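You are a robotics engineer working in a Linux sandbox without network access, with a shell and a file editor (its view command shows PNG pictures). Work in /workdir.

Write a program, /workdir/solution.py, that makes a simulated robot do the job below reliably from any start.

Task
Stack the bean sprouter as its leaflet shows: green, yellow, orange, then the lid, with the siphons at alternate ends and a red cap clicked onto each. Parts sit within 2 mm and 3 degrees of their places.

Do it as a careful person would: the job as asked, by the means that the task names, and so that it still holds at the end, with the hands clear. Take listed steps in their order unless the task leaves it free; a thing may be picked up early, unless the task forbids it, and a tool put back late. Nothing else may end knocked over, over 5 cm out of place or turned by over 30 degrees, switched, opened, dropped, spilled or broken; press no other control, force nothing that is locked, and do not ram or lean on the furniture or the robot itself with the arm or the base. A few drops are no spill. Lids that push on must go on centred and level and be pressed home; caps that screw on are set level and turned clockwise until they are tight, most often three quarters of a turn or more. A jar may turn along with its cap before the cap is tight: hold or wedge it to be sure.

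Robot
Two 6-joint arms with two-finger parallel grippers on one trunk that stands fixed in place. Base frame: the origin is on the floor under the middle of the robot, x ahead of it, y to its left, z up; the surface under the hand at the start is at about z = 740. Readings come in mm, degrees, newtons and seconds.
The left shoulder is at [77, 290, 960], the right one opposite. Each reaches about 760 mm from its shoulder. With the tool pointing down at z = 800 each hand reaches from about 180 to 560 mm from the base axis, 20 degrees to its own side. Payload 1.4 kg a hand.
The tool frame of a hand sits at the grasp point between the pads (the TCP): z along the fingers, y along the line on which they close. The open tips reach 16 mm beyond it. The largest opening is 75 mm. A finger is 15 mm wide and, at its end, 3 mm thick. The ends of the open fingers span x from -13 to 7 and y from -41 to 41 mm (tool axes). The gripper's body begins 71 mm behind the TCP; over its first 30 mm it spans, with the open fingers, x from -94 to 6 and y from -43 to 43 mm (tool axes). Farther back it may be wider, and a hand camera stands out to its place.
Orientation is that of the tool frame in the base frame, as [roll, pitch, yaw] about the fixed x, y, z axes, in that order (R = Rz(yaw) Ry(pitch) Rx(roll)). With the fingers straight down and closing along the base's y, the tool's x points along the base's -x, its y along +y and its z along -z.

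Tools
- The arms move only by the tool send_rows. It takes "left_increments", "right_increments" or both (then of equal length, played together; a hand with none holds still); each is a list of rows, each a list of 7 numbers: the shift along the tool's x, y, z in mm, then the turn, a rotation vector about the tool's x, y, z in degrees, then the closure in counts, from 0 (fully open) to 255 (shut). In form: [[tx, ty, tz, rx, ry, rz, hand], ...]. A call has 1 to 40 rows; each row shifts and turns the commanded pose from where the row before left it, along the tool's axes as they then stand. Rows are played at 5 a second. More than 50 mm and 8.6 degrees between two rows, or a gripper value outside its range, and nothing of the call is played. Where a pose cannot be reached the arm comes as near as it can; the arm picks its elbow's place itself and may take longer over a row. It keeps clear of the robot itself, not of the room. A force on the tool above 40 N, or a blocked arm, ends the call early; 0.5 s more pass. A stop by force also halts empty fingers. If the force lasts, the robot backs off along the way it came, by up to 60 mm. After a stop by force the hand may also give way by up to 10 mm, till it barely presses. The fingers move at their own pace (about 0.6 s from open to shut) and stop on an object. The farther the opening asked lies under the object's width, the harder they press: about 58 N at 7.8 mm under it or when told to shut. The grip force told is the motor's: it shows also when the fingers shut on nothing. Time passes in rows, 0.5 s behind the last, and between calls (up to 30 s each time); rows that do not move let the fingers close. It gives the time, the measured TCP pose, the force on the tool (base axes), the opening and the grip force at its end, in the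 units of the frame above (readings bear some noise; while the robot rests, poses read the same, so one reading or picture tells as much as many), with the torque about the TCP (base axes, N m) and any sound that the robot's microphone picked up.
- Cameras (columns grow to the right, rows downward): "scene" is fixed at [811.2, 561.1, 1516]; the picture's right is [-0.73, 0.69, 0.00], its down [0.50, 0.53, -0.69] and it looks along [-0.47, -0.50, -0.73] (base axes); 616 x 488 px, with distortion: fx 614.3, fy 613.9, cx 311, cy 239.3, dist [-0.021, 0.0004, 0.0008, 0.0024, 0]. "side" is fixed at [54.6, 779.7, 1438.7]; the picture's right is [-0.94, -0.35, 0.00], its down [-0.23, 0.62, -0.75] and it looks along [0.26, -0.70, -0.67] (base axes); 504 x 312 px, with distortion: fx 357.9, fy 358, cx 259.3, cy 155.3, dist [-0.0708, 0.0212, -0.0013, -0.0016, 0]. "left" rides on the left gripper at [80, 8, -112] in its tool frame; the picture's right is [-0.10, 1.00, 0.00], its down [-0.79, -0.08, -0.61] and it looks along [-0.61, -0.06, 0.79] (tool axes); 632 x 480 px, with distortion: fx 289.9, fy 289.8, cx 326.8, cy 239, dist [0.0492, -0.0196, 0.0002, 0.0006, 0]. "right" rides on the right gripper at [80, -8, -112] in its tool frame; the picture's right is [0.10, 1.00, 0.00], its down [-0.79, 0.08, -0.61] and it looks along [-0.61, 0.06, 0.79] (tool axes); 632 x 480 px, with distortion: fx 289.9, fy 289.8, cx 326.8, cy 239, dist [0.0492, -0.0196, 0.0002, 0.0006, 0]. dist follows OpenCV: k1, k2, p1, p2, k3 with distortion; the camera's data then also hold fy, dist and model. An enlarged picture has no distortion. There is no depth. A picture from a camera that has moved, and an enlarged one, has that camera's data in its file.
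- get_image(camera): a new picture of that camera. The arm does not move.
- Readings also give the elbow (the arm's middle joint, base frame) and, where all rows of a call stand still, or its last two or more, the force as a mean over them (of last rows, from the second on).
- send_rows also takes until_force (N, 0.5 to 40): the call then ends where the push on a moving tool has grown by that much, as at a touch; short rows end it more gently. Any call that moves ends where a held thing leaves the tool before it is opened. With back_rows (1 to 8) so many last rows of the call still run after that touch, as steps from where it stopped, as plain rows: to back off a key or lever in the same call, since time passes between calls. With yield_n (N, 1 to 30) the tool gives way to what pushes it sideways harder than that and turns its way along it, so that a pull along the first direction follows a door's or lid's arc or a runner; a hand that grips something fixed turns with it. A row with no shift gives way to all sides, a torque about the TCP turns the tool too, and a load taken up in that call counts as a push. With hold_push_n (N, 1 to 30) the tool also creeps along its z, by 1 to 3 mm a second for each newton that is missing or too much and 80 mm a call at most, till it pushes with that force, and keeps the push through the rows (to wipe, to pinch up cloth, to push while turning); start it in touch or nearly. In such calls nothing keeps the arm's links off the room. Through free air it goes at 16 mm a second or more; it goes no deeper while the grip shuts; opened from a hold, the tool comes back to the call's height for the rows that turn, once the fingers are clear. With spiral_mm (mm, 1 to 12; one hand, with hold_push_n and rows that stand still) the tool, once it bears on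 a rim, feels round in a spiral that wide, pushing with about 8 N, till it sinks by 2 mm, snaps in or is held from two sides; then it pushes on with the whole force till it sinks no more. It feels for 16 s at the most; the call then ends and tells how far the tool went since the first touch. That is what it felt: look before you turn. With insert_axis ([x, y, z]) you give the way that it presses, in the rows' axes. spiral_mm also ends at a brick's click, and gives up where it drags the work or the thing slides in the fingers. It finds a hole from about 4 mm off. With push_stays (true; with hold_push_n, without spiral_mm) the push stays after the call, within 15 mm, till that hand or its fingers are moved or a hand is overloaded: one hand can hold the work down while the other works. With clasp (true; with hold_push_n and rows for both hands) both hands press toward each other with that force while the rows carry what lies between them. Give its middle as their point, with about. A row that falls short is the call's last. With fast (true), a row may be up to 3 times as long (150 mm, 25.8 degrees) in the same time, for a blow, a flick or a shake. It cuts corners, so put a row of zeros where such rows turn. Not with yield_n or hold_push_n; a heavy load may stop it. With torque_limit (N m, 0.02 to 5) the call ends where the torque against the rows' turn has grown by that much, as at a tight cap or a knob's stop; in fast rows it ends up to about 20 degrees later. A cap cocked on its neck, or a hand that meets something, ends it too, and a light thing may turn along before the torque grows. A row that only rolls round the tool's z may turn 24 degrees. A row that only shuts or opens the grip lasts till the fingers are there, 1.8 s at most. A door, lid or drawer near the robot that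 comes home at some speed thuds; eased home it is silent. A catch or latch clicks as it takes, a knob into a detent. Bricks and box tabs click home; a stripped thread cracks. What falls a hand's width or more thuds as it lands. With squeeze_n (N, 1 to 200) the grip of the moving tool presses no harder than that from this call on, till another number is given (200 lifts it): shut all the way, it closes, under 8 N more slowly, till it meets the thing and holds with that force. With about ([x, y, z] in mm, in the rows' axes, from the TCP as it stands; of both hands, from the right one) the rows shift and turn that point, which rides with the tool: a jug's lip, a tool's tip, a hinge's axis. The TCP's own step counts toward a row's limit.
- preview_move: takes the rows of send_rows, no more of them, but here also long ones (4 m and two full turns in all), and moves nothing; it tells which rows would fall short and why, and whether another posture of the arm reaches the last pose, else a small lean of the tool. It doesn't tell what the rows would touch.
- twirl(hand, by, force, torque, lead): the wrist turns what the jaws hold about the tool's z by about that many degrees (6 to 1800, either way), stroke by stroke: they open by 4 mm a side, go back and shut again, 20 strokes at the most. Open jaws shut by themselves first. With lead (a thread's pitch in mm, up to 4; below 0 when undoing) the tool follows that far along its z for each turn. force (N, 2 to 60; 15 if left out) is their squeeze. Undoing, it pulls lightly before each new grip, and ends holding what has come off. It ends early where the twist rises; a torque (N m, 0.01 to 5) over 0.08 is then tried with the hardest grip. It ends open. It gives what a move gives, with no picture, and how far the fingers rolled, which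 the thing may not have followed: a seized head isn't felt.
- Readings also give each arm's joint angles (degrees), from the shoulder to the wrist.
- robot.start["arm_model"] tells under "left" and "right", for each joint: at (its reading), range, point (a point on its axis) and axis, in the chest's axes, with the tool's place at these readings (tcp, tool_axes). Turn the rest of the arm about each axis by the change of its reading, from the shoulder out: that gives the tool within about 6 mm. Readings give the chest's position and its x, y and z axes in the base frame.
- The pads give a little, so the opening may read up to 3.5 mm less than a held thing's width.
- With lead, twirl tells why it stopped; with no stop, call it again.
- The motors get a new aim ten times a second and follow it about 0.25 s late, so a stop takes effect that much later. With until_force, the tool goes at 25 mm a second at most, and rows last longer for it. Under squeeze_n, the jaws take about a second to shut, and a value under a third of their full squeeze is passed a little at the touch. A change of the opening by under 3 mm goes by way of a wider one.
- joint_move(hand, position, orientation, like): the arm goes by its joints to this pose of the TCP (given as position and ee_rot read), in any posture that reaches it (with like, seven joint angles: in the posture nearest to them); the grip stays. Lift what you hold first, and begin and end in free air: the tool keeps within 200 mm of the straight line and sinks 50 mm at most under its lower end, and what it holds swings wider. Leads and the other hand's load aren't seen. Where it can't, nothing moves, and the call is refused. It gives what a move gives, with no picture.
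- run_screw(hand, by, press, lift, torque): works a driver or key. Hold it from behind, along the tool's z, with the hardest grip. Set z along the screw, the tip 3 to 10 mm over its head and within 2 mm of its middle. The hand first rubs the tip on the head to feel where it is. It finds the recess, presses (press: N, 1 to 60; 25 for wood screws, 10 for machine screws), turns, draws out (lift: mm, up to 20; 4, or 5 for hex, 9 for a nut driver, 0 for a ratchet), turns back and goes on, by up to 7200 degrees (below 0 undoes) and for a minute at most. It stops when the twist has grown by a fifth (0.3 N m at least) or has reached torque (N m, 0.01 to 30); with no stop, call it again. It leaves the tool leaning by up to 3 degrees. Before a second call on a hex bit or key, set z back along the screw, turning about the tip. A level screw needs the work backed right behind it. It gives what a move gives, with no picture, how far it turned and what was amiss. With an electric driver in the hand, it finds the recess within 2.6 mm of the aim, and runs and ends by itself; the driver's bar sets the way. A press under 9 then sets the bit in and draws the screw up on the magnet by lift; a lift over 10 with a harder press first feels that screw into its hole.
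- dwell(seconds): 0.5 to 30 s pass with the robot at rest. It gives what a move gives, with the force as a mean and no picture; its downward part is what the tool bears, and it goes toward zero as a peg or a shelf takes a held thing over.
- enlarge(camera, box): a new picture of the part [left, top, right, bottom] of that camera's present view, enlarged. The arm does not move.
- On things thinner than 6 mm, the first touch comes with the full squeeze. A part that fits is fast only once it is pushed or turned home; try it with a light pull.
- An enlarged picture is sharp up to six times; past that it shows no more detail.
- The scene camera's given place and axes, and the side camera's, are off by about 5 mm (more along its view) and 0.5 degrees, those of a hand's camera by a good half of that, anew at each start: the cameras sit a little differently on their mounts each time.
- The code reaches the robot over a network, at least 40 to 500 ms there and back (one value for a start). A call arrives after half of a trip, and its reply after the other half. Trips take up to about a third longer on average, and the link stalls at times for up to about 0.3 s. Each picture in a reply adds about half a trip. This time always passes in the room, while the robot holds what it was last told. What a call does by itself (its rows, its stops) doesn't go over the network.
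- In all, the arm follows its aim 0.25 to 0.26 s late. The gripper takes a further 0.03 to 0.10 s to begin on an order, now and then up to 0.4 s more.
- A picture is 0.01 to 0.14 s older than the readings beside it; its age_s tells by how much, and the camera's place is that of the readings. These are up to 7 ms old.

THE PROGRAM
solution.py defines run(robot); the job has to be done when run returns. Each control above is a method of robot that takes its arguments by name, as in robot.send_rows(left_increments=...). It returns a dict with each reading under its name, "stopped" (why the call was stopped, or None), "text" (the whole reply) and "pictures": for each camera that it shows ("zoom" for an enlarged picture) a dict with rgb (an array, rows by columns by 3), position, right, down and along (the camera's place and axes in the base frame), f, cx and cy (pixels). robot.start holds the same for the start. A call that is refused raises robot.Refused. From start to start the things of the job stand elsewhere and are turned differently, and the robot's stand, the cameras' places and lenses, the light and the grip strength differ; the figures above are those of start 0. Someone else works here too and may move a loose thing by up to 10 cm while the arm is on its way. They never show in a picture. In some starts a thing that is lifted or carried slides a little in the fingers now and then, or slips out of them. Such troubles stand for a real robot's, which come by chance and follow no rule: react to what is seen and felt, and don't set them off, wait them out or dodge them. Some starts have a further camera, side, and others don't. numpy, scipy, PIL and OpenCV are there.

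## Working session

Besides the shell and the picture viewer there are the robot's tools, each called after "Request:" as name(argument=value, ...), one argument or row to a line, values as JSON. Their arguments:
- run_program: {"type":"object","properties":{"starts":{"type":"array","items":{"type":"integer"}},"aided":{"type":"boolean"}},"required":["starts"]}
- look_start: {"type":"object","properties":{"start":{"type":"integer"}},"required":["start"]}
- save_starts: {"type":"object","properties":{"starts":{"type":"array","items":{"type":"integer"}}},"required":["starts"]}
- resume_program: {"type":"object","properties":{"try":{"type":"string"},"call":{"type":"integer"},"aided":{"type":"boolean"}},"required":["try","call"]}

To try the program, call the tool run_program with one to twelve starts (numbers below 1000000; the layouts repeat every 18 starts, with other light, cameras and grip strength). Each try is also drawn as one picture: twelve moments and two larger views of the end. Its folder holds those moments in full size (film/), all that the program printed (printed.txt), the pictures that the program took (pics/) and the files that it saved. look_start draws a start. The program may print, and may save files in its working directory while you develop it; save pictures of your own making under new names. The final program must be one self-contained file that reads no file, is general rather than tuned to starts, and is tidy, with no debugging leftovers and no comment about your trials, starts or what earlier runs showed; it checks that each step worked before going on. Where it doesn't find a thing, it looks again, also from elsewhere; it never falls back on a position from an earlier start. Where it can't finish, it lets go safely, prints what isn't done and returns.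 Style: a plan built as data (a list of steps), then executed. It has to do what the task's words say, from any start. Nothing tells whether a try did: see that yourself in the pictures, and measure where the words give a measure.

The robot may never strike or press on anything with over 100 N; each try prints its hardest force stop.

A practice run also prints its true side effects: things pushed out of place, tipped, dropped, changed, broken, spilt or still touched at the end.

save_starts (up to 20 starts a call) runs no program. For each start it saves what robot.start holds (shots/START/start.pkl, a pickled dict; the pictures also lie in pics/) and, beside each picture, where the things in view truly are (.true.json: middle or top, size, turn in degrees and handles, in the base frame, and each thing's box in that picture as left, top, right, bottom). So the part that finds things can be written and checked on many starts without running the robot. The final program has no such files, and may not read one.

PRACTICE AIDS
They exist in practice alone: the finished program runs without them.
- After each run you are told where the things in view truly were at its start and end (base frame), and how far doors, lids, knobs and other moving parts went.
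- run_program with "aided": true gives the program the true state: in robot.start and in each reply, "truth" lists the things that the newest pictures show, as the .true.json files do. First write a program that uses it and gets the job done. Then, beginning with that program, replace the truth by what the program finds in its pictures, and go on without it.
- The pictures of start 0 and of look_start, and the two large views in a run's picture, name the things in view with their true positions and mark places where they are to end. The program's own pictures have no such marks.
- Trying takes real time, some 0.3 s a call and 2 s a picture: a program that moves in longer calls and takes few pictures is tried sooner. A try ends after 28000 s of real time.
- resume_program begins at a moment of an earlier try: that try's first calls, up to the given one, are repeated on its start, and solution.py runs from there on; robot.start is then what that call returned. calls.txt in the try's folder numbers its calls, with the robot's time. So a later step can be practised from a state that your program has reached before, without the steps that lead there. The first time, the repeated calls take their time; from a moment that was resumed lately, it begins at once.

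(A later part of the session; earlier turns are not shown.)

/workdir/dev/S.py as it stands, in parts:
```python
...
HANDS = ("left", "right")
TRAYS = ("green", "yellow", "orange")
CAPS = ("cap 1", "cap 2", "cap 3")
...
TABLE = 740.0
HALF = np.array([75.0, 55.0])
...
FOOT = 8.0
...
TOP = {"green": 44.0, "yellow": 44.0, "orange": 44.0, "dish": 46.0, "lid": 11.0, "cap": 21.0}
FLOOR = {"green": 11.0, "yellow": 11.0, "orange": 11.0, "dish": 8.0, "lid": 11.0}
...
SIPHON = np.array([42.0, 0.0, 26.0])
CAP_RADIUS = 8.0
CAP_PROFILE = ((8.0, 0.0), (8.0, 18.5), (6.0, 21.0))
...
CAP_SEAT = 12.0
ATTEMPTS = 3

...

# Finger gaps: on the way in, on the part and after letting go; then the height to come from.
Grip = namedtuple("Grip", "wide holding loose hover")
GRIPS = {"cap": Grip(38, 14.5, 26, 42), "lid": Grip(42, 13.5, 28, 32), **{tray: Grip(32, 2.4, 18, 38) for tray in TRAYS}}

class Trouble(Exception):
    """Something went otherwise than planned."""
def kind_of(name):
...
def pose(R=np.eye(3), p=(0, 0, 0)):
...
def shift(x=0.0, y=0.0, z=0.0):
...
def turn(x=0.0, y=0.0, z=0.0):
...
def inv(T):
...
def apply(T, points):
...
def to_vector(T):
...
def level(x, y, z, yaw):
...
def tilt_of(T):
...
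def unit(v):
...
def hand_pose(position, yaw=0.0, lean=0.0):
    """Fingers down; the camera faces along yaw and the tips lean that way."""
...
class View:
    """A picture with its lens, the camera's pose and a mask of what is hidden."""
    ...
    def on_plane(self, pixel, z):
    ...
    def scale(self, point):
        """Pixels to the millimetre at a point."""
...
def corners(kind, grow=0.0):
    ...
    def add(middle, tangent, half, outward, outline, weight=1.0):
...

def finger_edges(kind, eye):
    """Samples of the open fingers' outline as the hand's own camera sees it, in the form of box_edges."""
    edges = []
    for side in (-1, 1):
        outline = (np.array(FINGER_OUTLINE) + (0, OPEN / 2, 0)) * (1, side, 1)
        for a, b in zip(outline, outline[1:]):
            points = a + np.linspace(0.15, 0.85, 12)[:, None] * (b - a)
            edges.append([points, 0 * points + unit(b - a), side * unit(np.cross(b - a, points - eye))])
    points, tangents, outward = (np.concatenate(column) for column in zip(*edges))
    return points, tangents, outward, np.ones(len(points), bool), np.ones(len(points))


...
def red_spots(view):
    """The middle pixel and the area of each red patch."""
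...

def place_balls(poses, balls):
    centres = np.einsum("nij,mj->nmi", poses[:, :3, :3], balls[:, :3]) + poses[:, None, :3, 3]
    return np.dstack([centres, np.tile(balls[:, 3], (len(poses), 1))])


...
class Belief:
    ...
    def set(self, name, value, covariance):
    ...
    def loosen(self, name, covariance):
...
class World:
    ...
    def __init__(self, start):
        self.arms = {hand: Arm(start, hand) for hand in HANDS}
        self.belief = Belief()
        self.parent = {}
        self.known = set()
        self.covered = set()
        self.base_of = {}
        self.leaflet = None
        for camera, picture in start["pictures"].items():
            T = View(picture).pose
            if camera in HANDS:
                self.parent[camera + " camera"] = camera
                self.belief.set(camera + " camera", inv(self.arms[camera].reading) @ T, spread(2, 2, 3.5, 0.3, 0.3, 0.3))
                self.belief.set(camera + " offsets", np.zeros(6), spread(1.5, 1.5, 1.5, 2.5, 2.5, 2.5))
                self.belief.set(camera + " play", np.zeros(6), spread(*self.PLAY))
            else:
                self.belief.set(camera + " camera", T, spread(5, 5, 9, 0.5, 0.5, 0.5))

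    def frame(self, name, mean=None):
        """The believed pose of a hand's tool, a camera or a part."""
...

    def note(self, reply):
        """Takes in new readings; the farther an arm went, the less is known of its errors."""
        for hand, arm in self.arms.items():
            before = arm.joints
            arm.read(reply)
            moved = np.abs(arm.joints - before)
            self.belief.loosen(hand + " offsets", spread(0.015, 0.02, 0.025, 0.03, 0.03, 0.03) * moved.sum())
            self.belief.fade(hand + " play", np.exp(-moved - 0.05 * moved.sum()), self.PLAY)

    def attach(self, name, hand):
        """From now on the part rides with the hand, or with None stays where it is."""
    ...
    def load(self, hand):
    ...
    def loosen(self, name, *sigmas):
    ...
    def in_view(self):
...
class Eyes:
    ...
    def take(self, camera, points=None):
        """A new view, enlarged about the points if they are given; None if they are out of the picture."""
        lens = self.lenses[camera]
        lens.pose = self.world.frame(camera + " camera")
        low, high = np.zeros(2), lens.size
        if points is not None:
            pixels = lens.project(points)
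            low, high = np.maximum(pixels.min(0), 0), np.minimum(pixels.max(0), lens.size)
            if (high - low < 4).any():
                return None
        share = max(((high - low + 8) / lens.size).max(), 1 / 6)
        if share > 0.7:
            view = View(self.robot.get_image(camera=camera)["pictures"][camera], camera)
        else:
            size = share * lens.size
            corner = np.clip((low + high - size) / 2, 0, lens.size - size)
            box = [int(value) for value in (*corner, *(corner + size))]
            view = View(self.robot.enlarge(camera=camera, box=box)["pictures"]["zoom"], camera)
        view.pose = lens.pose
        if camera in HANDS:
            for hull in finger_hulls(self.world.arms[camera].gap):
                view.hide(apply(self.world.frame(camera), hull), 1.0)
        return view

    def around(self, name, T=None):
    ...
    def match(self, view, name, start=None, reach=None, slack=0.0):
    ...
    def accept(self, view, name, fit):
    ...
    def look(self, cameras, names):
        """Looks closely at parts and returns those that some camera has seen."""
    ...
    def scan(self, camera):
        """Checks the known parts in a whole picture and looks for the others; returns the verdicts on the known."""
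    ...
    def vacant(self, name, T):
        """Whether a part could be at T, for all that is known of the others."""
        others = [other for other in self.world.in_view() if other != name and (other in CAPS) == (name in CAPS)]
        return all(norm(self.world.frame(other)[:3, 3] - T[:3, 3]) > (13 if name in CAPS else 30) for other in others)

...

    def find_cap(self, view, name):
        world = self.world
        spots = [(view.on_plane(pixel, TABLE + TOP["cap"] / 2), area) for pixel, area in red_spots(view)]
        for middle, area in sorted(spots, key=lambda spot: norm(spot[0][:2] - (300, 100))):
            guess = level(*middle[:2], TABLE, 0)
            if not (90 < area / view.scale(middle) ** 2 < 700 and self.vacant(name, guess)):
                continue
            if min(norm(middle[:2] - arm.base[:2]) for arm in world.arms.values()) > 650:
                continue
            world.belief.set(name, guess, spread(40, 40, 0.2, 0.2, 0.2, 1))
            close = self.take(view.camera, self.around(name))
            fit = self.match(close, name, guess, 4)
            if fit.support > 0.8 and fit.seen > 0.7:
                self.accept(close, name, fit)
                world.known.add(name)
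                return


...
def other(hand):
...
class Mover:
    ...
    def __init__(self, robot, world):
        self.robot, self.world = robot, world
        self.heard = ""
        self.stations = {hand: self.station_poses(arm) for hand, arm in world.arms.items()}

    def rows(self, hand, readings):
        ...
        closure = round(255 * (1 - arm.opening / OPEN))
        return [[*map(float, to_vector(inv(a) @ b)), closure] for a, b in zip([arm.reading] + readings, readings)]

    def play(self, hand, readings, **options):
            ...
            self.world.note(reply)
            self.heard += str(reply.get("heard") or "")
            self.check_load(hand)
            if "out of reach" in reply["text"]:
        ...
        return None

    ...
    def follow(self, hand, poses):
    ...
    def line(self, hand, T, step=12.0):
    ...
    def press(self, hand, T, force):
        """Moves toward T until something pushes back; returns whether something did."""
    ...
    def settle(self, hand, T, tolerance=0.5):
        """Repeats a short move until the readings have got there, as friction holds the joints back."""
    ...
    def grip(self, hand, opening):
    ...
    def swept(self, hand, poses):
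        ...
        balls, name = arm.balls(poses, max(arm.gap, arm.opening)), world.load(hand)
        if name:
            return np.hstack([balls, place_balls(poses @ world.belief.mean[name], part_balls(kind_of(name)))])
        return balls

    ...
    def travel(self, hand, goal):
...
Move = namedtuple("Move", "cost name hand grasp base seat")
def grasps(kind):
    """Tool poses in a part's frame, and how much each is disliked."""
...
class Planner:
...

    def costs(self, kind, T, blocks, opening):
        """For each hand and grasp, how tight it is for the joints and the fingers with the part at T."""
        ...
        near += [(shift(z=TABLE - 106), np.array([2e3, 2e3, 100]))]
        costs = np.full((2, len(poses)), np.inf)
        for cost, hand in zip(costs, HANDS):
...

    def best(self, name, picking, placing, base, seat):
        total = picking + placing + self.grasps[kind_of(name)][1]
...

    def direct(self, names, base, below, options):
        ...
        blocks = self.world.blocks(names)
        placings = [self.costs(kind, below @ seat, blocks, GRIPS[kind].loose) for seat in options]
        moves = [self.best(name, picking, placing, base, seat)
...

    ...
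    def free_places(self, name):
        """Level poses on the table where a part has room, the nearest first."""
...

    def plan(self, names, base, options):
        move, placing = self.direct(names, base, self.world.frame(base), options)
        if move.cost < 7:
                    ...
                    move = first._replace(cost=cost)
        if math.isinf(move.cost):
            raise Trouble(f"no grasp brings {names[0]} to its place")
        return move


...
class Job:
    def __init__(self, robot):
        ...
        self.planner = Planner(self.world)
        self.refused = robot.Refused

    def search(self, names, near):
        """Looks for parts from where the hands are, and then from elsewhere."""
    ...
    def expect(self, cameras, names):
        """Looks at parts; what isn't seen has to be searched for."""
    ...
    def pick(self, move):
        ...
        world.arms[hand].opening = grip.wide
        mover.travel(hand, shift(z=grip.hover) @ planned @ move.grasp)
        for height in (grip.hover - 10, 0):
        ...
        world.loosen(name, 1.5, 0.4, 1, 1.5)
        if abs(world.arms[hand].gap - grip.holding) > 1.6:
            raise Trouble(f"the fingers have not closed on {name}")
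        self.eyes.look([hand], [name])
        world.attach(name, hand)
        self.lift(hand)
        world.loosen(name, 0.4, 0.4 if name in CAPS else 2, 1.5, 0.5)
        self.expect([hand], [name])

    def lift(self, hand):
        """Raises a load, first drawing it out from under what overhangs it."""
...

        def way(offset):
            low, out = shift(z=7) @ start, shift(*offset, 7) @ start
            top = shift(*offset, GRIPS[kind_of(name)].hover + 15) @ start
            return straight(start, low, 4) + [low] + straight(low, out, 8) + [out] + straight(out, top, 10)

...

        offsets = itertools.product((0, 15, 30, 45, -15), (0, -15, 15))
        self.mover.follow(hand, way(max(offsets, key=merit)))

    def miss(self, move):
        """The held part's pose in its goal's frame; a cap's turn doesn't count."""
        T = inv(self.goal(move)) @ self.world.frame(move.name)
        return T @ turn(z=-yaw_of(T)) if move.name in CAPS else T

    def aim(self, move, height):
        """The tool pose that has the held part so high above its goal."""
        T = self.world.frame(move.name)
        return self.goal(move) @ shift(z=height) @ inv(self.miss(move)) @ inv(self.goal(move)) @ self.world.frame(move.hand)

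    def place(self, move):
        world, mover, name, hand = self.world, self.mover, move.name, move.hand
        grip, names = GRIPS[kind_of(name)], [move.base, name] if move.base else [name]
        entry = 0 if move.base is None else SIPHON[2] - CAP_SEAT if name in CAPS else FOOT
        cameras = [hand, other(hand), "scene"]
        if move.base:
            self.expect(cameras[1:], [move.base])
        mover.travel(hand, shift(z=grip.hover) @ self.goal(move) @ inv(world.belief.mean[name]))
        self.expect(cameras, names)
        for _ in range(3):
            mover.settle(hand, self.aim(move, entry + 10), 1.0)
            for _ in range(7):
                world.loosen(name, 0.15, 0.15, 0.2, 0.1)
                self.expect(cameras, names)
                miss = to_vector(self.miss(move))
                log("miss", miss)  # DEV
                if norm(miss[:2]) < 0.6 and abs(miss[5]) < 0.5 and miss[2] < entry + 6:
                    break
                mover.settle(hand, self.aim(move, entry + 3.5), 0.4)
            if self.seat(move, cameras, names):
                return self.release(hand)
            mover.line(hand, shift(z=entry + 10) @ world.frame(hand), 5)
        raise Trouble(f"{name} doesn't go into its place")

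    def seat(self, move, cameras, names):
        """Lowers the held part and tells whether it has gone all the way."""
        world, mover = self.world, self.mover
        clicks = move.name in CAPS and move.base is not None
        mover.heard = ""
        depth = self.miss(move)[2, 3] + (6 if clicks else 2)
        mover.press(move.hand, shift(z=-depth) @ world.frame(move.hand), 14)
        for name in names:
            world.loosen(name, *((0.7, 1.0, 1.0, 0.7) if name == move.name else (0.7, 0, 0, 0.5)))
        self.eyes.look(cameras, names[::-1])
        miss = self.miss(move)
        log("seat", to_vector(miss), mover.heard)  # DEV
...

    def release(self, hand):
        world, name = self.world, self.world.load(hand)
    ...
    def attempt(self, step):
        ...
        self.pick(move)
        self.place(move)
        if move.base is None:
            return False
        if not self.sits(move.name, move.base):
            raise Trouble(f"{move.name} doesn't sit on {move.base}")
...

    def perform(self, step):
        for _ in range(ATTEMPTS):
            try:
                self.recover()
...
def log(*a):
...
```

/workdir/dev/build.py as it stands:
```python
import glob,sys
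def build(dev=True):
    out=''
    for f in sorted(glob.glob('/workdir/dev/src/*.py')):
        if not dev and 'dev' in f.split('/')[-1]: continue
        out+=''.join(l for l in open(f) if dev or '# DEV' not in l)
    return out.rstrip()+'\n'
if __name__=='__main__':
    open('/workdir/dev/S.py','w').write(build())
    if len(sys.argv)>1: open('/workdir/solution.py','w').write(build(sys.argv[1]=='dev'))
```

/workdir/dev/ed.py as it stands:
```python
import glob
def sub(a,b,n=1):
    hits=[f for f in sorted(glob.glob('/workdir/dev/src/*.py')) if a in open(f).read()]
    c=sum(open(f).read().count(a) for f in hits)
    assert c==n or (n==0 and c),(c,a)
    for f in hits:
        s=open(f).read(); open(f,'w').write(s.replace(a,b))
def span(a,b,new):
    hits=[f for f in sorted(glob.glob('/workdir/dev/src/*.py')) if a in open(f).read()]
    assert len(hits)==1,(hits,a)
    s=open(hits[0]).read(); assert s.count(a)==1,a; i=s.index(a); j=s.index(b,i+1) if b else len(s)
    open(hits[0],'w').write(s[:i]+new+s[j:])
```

```bash
cd /workdir/dev; python3 - <<'EOF'
from ed import *
# ---- eyes
span('    def find_cap(self',None,'''    def surface(self, view, pixel):
        """The height of what a small thing at this pixel rests on."""
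        heights = [TABLE]
        for name in set(self.world.in_view()) - set(CAPS):
            T = self.world.frame(name) @ shift(z=FLOOR[name])
            if (np.abs(apply(inv(T), view.on_plane(pixel, T[2, 3] + CAP_RADIUS))[:2]) < HALF).all():
                heights.append(T[2, 3])
        return max(heights)

    def find_cap(self, view, name):
        """Tries the red spots in turn; a cap that has been handled may also lie or stand on its head."""
        world, former = self.world, self.world.belief.mean.get(name)
        near = (300, 100) if former is None else former[:2, 3]
        spots = [(view.on_plane(pixel, self.surface(view, pixel) + 9.5) - (0, 0, 9.5), area)
                 for pixel, area in red_spots(view)]
        for foot, area in sorted(spots, key=lambda spot: norm(spot[0][:2] - near)):
            if not (90 < area / view.scale(foot) ** 2 < 700 and self.vacant(name, shift(*foot))):
                continue
            close = self.take(view.camera, self.around(name, shift(*foot)))
            guesses = [shift(*foot) @ rest for rest in cap_rests()[:1 if former is None else None]]
            guess = max(guesses, key=lambda T: self.try_cap(close, name, T)[0])
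            _, fit = self.try_cap(close, name, guess)
            if fit.support > 0.75 and fit.seen > 0.6:
                self.accept(close, name, fit)
                world.known.add(name)
                return
        if former is not None:
            world.belief.mean[name] = former

    def try_cap(self, view, name, guess):
        self.world.belief.set(name, guess, 0.0)
        self.world.loosen(name, 20, 0.2 if guess[2, 3] < TABLE + 0.1 else 0.5, 0.3, 20 * abs(guess[2, 0]))
        fit = self.match(view, name, guess, 4)
        return fit.support, fit

''')
sub('''        others = [other for other in self.world.in_view()''','''        if min(norm(T[:2, 3] - arm.base[:2]) for arm in self.world.arms.values()) > 680:
            return False
        if self.world.leaflet is not None and apply(inv(self.world.leaflet), T[:3, 3])[0] > 60 * (name not in CAPS):
            return False
        others = [other for other in self.world.in_view()''')
sub('''def finger_edges(''','''def cap_rests():
    """The ways in which a cap may rest on a point: upright, on its head, on its side."""
    lying = [level(0, 0, CAP_RADIUS, yaw) @ turn(y=90) @ shift(z=-TOP["cap"] / 2) for yaw in range(0, 360, 30)]
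    return [pose(), shift(z=TOP["cap"]) @ turn(y=180)] + lying


def finger_edges(''')
sub('''            view = View(self.robot.get_image(camera=camera)["pictures"][camera], camera)
''','''            reply = self.robot.get_image(camera=camera)
''')
sub('''            box = [int(value) for value in (*corner, *(corner + size))]
            view = View(self.robot.enlarge(camera=camera, box=box)["pictures"]["zoom"], camera)
''','''            reply = self.robot.enlarge(camera=camera, box=[int(value) for value in (*corner, *(corner + size))])
        self.world.listen(reply)
        view = View(reply["pictures"].get("zoom") or reply["pictures"][camera], camera)
''')
sub('''    def note(self, reply):
''','''    def listen(self, reply):
        self.clicked |= any(sound in str(reply.get("heard")) for sound in ("snap", "click"))

    def note(self, reply):
''')
sub('''        for hand, arm in self.arms.items():
            before''','''        self.listen(reply)
        for hand, arm in self.arms.items():
            before''')
sub('''        self.leaflet = None
''','''        self.leaflet = None
        self.clicked = False
''')
# ---- mover
sub('''        self.heard = ""
        self.stations''','''        self.stations''')
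sub('''            self.heard += str(reply.get("heard") or "")
''','''            if "left the tool" in str(reply["stopped"]):
                self.world.note(self.robot.dwell(seconds=1.0))
''')
sub('[*map(float, to_vector(inv(a) @ b)), closure]','[*to_vector(inv(a) @ b).round(4).tolist(), closure]')
# ---- planner
span('    def costs(self','        costs = np.full','''    def costs(self, poses, blocks, opening):
        """For each hand and tool pose, how tight it is there and above it for the joints and the fingers."""
        both = np.stack([poses, shift(z=HOVER) @ poses])
        near = [(B, half) for B, half in blocks if norm(B[:3, 3] - poses[:, :3, 3], axis=1).min() < norm(half) + 200]
        near += [(shift(z=TABLE - 106), np.array([2e3, 2e3, 100]))]
''')
sub('''    def best(self, name''','''    def grasp_costs(self, kind, T, blocks, opening):
        return self.costs(T @ self.grasps[kind][0], blocks, opening)

    def best(self, name''')
sub('self.costs(kind, ','self.grasp_costs(kind, ',3)
sub('''# Finger gaps: on the way in, on the part and after letting go; then the height to come from.
Grip = namedtuple("Grip", "wide holding loose hover")
GRIPS = {"cap": Grip(38, 14.5, 26, 42), "lid": Grip(42, 13.5, 28, 32), **{tray: Grip(32, 2.4, 18, 38) for tray in TRAYS}}''',
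'''# Finger gaps: on the way in, on the part and after letting go.
Grip = namedtuple("Grip", "wide holding loose")
GRIPS = {"cap": Grip(34, 14.5, 26), "lid": Grip(40, 13.5, 28), **{tray: Grip(30, 2.4, 18) for tray in TRAYS}}''')
sub('ATTEMPTS = 3','HOVER = 36.0\nATTEMPTS = 8')
sub('grip.hover','HOVER',0); sub('GRIPS[kind_of(name)].hover','HOVER',0)
sub('''    def plan(self, names, base, options):
''','''    def turn_cap(self, name):
        """A move that stands a fallen cap on the table, or else lays it so that the next one can."""
        T, blocks, wide = self.world.frame(name), self.world.blocks([name]), GRIPS["cap"].wide
        middle, lying = apply(T, (0, 0, 11)), tilt_of(T) < 135
        axis = math.degrees(math.atan2(T[1, 2], T[0, 2]))
        places = self.free_places(name)
        places = list(places[:10]) + list(places[10:100:5])
        moves = []
        for lean, final in ((40, -36), (-36, 40), (33, -35), (-28, 40), (0, 0), (20, 20))[:None if lying else 4]:
            picks = np.array([hand_pose(middle, axis + yaw, lean) @ shift(1, 0, -12)
                              for yaw in range(0, 360, 30 if not lying else 180 if lean else 90)])
            puts = np.array([hand_pose(place[:3, 3] + (0, 0, 11), yaw, final) @ shift(1, 0, -12)
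                             for place in places for yaw in range(0, 360, 20)])
            putting = self.costs(puts, blocks, wide) + norm(puts[:, :3, 3] - middle, axis=1) / 150
            for pick, picking in zip(picks, self.costs(picks, blocks, wide).T):
                ends = puts @ inv(pick) @ T
                for hand, first, second in zip(HANDS, picking, putting):
                    outward = unit(ends[:, :2, 3] - self.world.arms[hand].base[:2])
                    left_to_do = np.select([ends[:, 2, 2] > 0.9, np.abs(ends[:, 2, 2]) < 0.4],
                                           [0, 12 + 4 * np.sum(outward * ends[:, :2, 2], 1)], np.inf)
                    total = first + second + left_to_do + (lean not in (40, -36)) + 3 * abs(pick[:3, 1] @ T[:3, 2])
                    moves.append(Move(total.min(), name, hand, inv(T) @ pick, None, ends[np.argmin(total)]))
        return min(moves, key=lambda move: move.cost)

    def plan(self, names, base, options):
        """The next move toward having one of the parts on its base."""
        standing = [name for name in names if name not in CAPS or tilt_of(self.world.frame(name)) < 45]
        move = self.carry(standing, base, options) if standing else self.turn_cap(names[0])
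        if math.isinf(move.cost):
            raise Trouble(f"no grasp brings {move.name} nearer to its place")
        return move

    def carry(self, names, base, options):
''')
sub('''        if math.isinf(move.cost):
            raise Trouble(f"no grasp brings {names[0]} to its place")
''','')
# ---- job
sub('''        if abs(world.arms[hand].gap - grip.holding) > 1.6:''','''        if not 0.5 < world.arms[hand].gap / grip.holding < 2:''')
sub('''        world.attach(name, hand)
        self.lift(hand)
        world.loosen(name, 0.4, 0.4 if name in CAPS else 2, 1.5, 0.5)
        self.expect([hand], [name])
''','''        world.attach(name, hand)
        self.picked_at = world.frame(hand)
''')
sub('''        self.mover.follow(hand, way(max(offsets, key=merit)))
''','''        self.mover.follow(hand, way(max(offsets, key=merit)))
        world.loosen(name, 0.4, 0.4 if name in CAPS else 2, 1.5, 0.5)
        self.expect([hand], [name])

    def put_down(self, hand, tool):
        """Sets the load on the table, with the tool about at the given pose."""
        world, name = self.world, self.world.load(hand)
        self.mover.travel(hand, shift(z=HOVER) @ tool)
        self.eyes.scan(hand)
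        self.mover.settle(hand, shift(z=HOVER - 10) @ tool, 1.5)
        drop = lowest(kind_of(name), world.frame(name)) - TABLE
        self.mover.press(hand, shift(z=-drop - 2) @ world.frame(hand), 10)
        self.release(hand)
        world.known.discard(name)
''')
sub('''def place_balls(''','''def lowest(kind, T):
    if kind == "cap":
        return min(T[2, 3] + height * T[2, 2] - radius * norm(T[2, :2]) for radius, height in CAP_PROFILE)
    return apply(T, corners(kind))[:, 2].min()


def place_balls(''')
span('    def aim(self','    def release(','''    def aim(self, move, height):
        """The tool pose that has the held part so high above its goal."""
        goal = self.goal(move)
        return goal @ shift(z=height) @ inv(goal @ self.miss(move)) @ self.world.frame(move.hand)

    def place(self, move):
        """Lines the held part up over its base by sight and lowers it, again if it doesn't go home."""
        world, mover, name, hand = self.world, self.mover, move.name, move.hand
        entry, tolerance = (SIPHON[2] - CAP_SEAT, 0.55) if name in CAPS else (FOOT, 0.9)
        names, cameras = [move.base, name], [hand, other(hand)]
        self.expect([other(hand)], [move.base])
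        mover.travel(hand, shift(z=HOVER + 8 * (name in CAPS)) @ self.goal(move) @ inv(world.belief.mean[name]))
        self.expect(cameras + ["scene"], names)
        for _ in range(4):
            mover.settle(hand, self.aim(move, entry + 8), 1.5)
            for _ in range(6):
                mover.settle(hand, self.aim(move, entry + 3), 0.7 * tolerance)
                world.loosen(name, 0.15, 0.15, 0.2, 0.1)
                self.expect(cameras, names)
                miss = to_vector(self.miss(move))
                log("miss", miss)  # DEV
                if norm(miss[:2]) < tolerance and abs(miss[5]) < 0.6:
                    break
            if self.seat(move):
                return self.release(hand)
            mover.line(hand, shift(z=entry + 10) @ world.frame(hand), 5)
        raise Trouble(f"{name} doesn't go into its place")

    def seat(self, move):
        """Lowers the held part and tells whether it has gone all the way."""
        world, clicks = self.world, move.name in CAPS
        depth = self.miss(move)[2, 3] + (6 if clicks else 2)
        self.mover.press(move.hand, shift(z=-depth) @ world.frame(move.hand), 14)
        world.loosen(move.name, 0.7, 1, 1, 0.7)
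        world.loosen(move.base, 0.7, 0, 0, 0.5)
        self.eyes.look([move.hand, other(move.hand)], [move.name, move.base])
        height = self.miss(move)[2, 3]
        log("seat", to_vector(self.miss(move)), world.clicked)  # DEV
        return world.clicked and height < 5 if clicks else height < 3

''')
sub('''            if name:
                self.release(hand)
''','''            if name:
                self.put_down(hand, self.picked_at)
''')
sub('''        self.place(move)
        if move.base is None:
            return False
''','''        self.lift(move.hand)
        if move.base is None:
            self.put_down(move.hand, move.seat @ move.grasp)
            return False
        self.place(move)
''')
sub('''    def perform(self, step):
''','''    def perform(self, step):
        self.world.clicked = False
''')
sub('''        self.refused = robot.Refused
''','''        self.refused = robot.Refused
        self.picked_at = None
''')
EOF
cd ..; python3 dev/build.py dev; python3 -c "import solution"
```

```text
(no output)
```

Request:
run_program(
  starts=[0,1],
  aided=true,
)

```text
start 0: the program ran to its end; ended at 177 s after 238 calls; force stops 7, the hardest at 49 N; side effects: sp green is still touched; sp cap2 is still touched; picture: runs/014_start0/film.png
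truly, at the start (base frame, mm): sprouter drip dish middle [411.0, 46.0, 763.0], turned 89.0 degrees; green seed tray middle [313.0, 353.0, 762.0], turned 70.0 degrees; yellow seed tray middle [489.0, -167.0, 762.0], turned 112.0 degrees; orange seed tray middle [542.0, 311.0, 762.0], turned -121.0 degrees; sprouter lid middle [301.0, -152.0, 756.0], turned 134.0 degrees; siphon cap middle [316.0, 200.0, 750.0], turned -49.0 degrees; siphon cap middle [266.0, 156.0, 750.0], turned 11.0 degrees; siphon cap middle [253.0, 108.0, 750.0], turned 77.0 degrees; cone disc middle [264.0, -375.0, 771.0], turned -90.0 degrees; cone disc middle [354.0, -375.0, 771.0], turned -90.0 degrees; red sealing ring middle [454.0, -370.0, 761.0], turned -90.0 degrees; cone disc middle [264.0, -470.0, 771.0], turned -90.0 degrees; cone disc middle [354.0, -470.0, 771.0], turned -90.0 degrees; sprouter leaflet middle [690.0, -30.0, 873.0], turned -91.0 degrees; drying board middle [364.0, -470.0, 760.0], turned -90.0 degrees; drum hood middle [454.0, -470.0, 777.0], turned -90.0 degrees
truly, at the end (base frame, mm): sprouter drip dish middle [245.0, 65.0, 777.0], turned 10.0 degrees; green seed tray middle [244.0, 77.0, 811.0], turned -170.0 degrees; yellow seed tray middle [489.0, -167.0, 762.0], turned 112.0 degrees; orange seed tray middle [542.0, 311.0, 762.0], turned -121.0 degrees; sprouter lid middle [301.0, -152.0, 756.0], turned 134.0 degrees; siphon cap middle [316.0, 200.0, 750.0], turned -49.0 degrees; siphon cap middle [202.0, 70.0, 812.0], turned 65.0 degrees; siphon cap middle [228.0, 112.0, 800.0], turned 79.0 degrees; cone disc middle [354.0, -375.0, 771.0], turned -90.0 degrees; cone disc middle [264.0, -375.0, 771.0], turned -90.0 degrees; red sealing ring middle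 [454.0, -370.0, 761.0], turned -90.0 degrees; cone disc middle [354.0, -470.0, 771.0], turned -90.0 degrees; cone disc middle [264.0, -470.0, 771.0], turned -90.0 degrees; drum hood middle [454.0, -470.0, 777.0], turned -90.0 degrees; drying board middle [364.0, -470.0, 760.0], turned -90.0 degrees; sprouter leaflet middle [690.0, -30.0, 873.0], turned -91.0 degrees
cap onto green: cap 2 doesn't sit on green
cap onto green: the left hand met something
cap onto green: the left hand was stopped: stopped in row 23 (left hand): the force on the tool passed its limit at 48 N (the readings are from after the stop); the commanded pose is now the measured one
cap onto green: the left hand was stopped: stopped in row 6 (left hand): the force on the tool passed its limit at 46 N (the readings are from after the stop); the commanded pose is now the measured one
cap onto green: the left hand was stopped: stopped in row 2 (left hand): the force on the tool passed its limit at 43 N (the readings are from after the stop); the commanded pose is now the measured one
cap onto green: the left hand was stopped: stopped in row 2 (left hand): the force on the tool passed its limit at 46 N (the readings are from after the stop); the commanded pose is now the measured one
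cap onto green: the left hand met something
cap onto green: the left hand was stopped: stopped in row 3 (left hand): the force on the tool passed its limit at 45 N (the readings are from after the stop); the commanded pose is now the measured one
Giving up: too many attempts
Not done: cap onto green
Not done: yellow onto green
Not done: cap onto yellow
Not done: orange onto yellow
Not done: cap onto orange
Not done: lid onto orange

start 1: the program ran to its end; ended at 324 s after 313 calls; force stops 7, the hardest at 52 N; side effects: sp cap0 is still touched; picture: runs/014_start1/film.png
truly, at the start (base frame, mm): sprouter drip dish middle [476.0, -39.0, 763.0], turned -167.0 degrees; green seed tray middle [293.0, 165.0, 762.0], turned -97.0 degrees; yellow seed tray middle [440.0, -337.0, 762.0], turned 178.0 degrees; orange seed tray middle [485.0, 204.0, 762.0], turned 108.0 degrees; sprouter lid middle [307.0, -167.0, 756.0], turned -95.0 degrees; siphon cap middle [235.0, 60.0, 750.0], turned -2.0 degrees; siphon cap middle [248.0, -13.0, 750.0], turned 37.0 degrees; siphon cap middle [323.0, 7.0, 750.0], turned -93.0 degrees; cone disc middle [264.0, -475.0, 771.0], turned -90.0 degrees; cone disc middle [354.0, -475.0, 771.0], turned -90.0 degrees; red sealing ring middle [454.0, -470.0, 761.0], turned -90.0 degrees; cone disc middle [264.0, -570.0, 771.0], turned -90.0 degrees; cone disc middle [354.0, -570.0, 771.0], turned -90.0 degrees; drying board middle [364.0, -570.0, 760.0], turned -90.0 degrees; drum hood middle [454.0, -570.0, 777.0], turned -90.0 degrees; white parting disc middle [354.0, -665.0, 781.0], turned -90.0 degrees
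truly, at the end (base frame, mm): sprouter drip dish middle [282.0, 36.0, 763.0], turned -41.0 degrees; green seed tray middle [282.0, 37.0, 800.0], turned 139.0 degrees; yellow seed tray middle [440.0, -337.0, 762.0], turned 178.0 degrees; orange seed tray middle [485.0, 204.0, 762.0], turned 108.0 degrees; sprouter lid middle [307.0, -167.0, 756.0], turned -95.0 degrees; siphon cap middle [259.0, 6.0, 801.0], turned 3.0 degrees; siphon cap middle [250.0, 64.0, 801.0], turned 117.0 degrees; siphon cap middle [251.0, -23.0, 750.0], turned -105.0 degrees; sprouter leaflet middle [695.0, -36.0, 873.0], turned -96.0 degrees
green onto dish: green has left the fingers
cap onto green: cap 3 doesn't sit on green
cap onto green: cap 1 not seen where expected
cap onto green: the right hand was stopped: stopped in row 32 (right hand): the force on the tool passed its limit at 52 N (the readings are from after the stop); the commanded pose is now the measured one
cap onto green: the right hand met something
cap onto green: the right hand met something
cap onto green: the right hand met something
cap onto green: the right hand met something
cap onto green: the right hand met something
Giving up: too many attempts
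Not done: cap onto green
Not done: yellow onto green
Not done: cap onto yellow
Not done: orange onto yellow
Not done: cap onto orange
Not done: lid onto orange
```

```bash
cd /workdir; cat > dev/lg <<'EOF'
#!/bin/bash
# lg RUN_START [from to] [pattern to drop]
f=$(ls -d /workdir/runs/$(printf %03d ${1%_*})_start${1#*_})/log.txt
awk -v a=${2:-0} -v b=${3:-99999} '{n=substr($1,2)+0; if(n>=a&&n<=b) print}' $f | grep -Ev "${4:-fit#|  rows}" | sed -E 's/ [0-9]+s [0-9]+r\] +/ /; s/^\[//; s/  +/ /g; s/\[ /[/g; s/ \]/]/g; s/\.0([], ])/\1/g; s/-0\.([] ])/0\1/g; s/\.([] ])/\1/g; s/,//g' | cut -c1-${W:-170}
EOF
sed -i "s|^def rundir.*|def rundir(r): a,b=r.split('_'); return f'/workdir/runs/{int(a):03d}_start{b}'|" dev/util.py
dev/lg 14_0 | head -32; dev/lg 14_1 | head -32; tail -qn1 runs/014*/log.txt | cut -c1-30
```

```text
4 siphon green 0.95
5 siphon yellow 1.03
11 leaflet scene 0.87 [596 -29.8]
13 siphon orange -1.15
17 missing []
20 MOVE green left cost 0.7 base dish grasp [-1.5 -53.5 37] lean 0 q [-13 30 117 33 90 57] [44 41 87 52 90 -47] to [419.3 47.8 778] off [-0.2 0.2 -0.3 -0.2 1.7 2.1]
31 grasp miss [0.1 1.3 -0.4 -0.1 0 0.1]
48 miss [-3.2 0.1 10.5 0 0.1 -0.4]
53 miss [-1.5 1.2 9.6 -0.1 -0.1 0.1]
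57 miss [0.5 -0.1 12.6 0 0.1 0.4]
60 seat [0.4 -0.1 0.9 0 0.3 0.4] False
65 sits green [0.5 -0.2 0.3 0 -0.2 0.4]
68 MOVE cap 2 left cost 1.5 base green grasp [-0.4 1.4 23] lean 0 q [40 24 131 25 90 -35] [34 48 75 57 90 94] to [414.5 5.3 790.2] off [-0.3 0 0.5 -0.3 1.9 2.5]
69 preview rt: row 3 4 (row 3: the arm would meet the other arm; short by 21 mm and 5 degre
80 grasp miss [-0.4 -0.9 0 0.1 -0.3 0.3]
110 miss [1.2 -0.5 16.2 -0.8 -0.4 0]
121 miss [0.2 1 17.1 0.2 -0.1 0]
130 miss [-0.3 -0.1 16.2 -0.2 0.2 0]
135 seat [0.2 0 0 0 0.3 0] True
143 PRINT cap onto green: cap 2 doesn't sit on green
148 MOVE cap 1 left cost 1.5 base green grasp [-0.8 1.3 23] lean 0 q [46 29 123 28 90 -14] [34 49 74 58 90 94] to [419 9.1 790.3] off [-1 0.4 -0.5 0 1.5 2.3]
158 grasp miss [0.7 -0.5 -0.5 0 0.2 -0.1]
185 miss [0.3 -1.7 20.4 -2.7 -0.7 0]
194 miss [-0.1 -2 19.9 -0.4 0.3 0]
203 miss [-0.8 0 17 -0.8 -0.6 0]
212 miss [-2.1 2.7 21.5 3.9 -4 0.1]
221 miss [-0.6 1.1 19.8 0.3 -0.2 0]
222 PRINT cap onto green: the left hand met something
226 PRINT cap onto green: the left hand was stopped: stopped in row 23 (left hand): the force on the tool passed its limit at 48 N (the readings are from after the stop);
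228 PRINT cap onto green: the left hand was stopped: stopped in row 6 (left hand): the force on the tool passed its limit at 46 N (the readings are from after the stop); 
230 PRINT cap onto green: the left hand was stopped: stopped in row 2 (left hand): the force on the tool passed its limit at 43 N (the readings are from after the stop); 
232 PRINT cap onto green: the left hand was stopped: stopped in row 2 (left hand): the force on the tool passed its limit at 46 N (the readings are from after the stop); 
4 siphon green -0.94
8 leaflet scene 0.48 [702.1 4.6]
10 siphon yellow -1.22
11 siphon orange 1.41
12 leaflet side 0.96 [598.9 -26]
17 missing []
32 MOVE green left cost 1.1 base dish grasp [-2.9 53.5 36.6] lean 10 q [28 26 122 29 81 -68] [34 58 55 60 97 47] to [475 -39.4 778] off [2 -1.4 1.5 -2.1 1.7 0.1]
42 grasp miss [-0.5 -0.4 -0.2 -0.1 0.1 -0.1]
45 PRINT green onto dish: green has left the fingers
47 siphon green 1.13
49 MOVE green left cost 1.1 base dish grasp [-2.9 53.5 36.6] lean 10 q [29 27 121 29 80 -70] [34 59 54 61 97 47] to [476.2 -40 778] off [1.3 -1.6 1.7 -2.4 1.7 -0.7]
57 grasp miss [-0.6 0.5 -1.6 -0.2 0 -0.2]
75 miss [1.6 0.6 11.5 0.2 -0.1 -0.1]
81 miss [-1.1 -1.5 10.9 -0.2 0.1 -0.1]
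88 miss [0.5 2.1 10.2 0.5 0.3 0.2]
95 miss [-2.2 0.8 8.4 0.1 0.2 -0.2]
100 miss [-0.7 -0.8 11.4 -0.2 0 -0.1]
107 miss [-0.7 0.1 11.4 0.1 0 0]
110 seat [-0.2 0 0.4 0 -0.2 0.2] False
115 sits green [-0.2 -0.3 0.6 0.1 -0.1 0.2]
118 MOVE cap 3 right cost 2.9 base green grasp [-1.1 -4 22] lean 20 q [55 27 127 8 83 -19] [30 56 59 44 91 2] to [519.4 -31.1 790.4] off [-0.2 3.6 -2.6 3.3 1.9 -2.2]
130 grasp miss [-1.1 1.1 1.2 -0.1 0.2 -0.2]
154 miss [-1.5 0.5 17.7 0.6 -0.2 0]
162 miss [-0.1 -0.4 16.7 0 0.1 0]
167 seat [0.2 0.3 0.1 0.4 0 0] True
175 PRINT cap onto green: cap 3 doesn't sit on green
184 MOVE cap 1 right cost 2.5 base green grasp [-0.4 -1.4 23] lean 0 q [65 49 86 45 90 -10] [25 64 44 71 90 103] to [511.8 -40.1 790.2] off [-0.9 0.5 -0.3 4.1 2.5 -1.9]
195 grasp miss [1.1 0.7 -0.2 0 0.4 -0.1]
222 miss [-1.8 -2 21.5 -0.4 1 0]
231 miss [-2 -1.9 21 -0.5 0.8 0]
240 miss [-2.1 -1.7 20.4 -0.4 0.7 0]
249 miss [-2 -1.5 20.3 -0.2 0.6 0]
[238 177s 233r] PRINT Not done
[313 323s 377r] PRINT Not done
```

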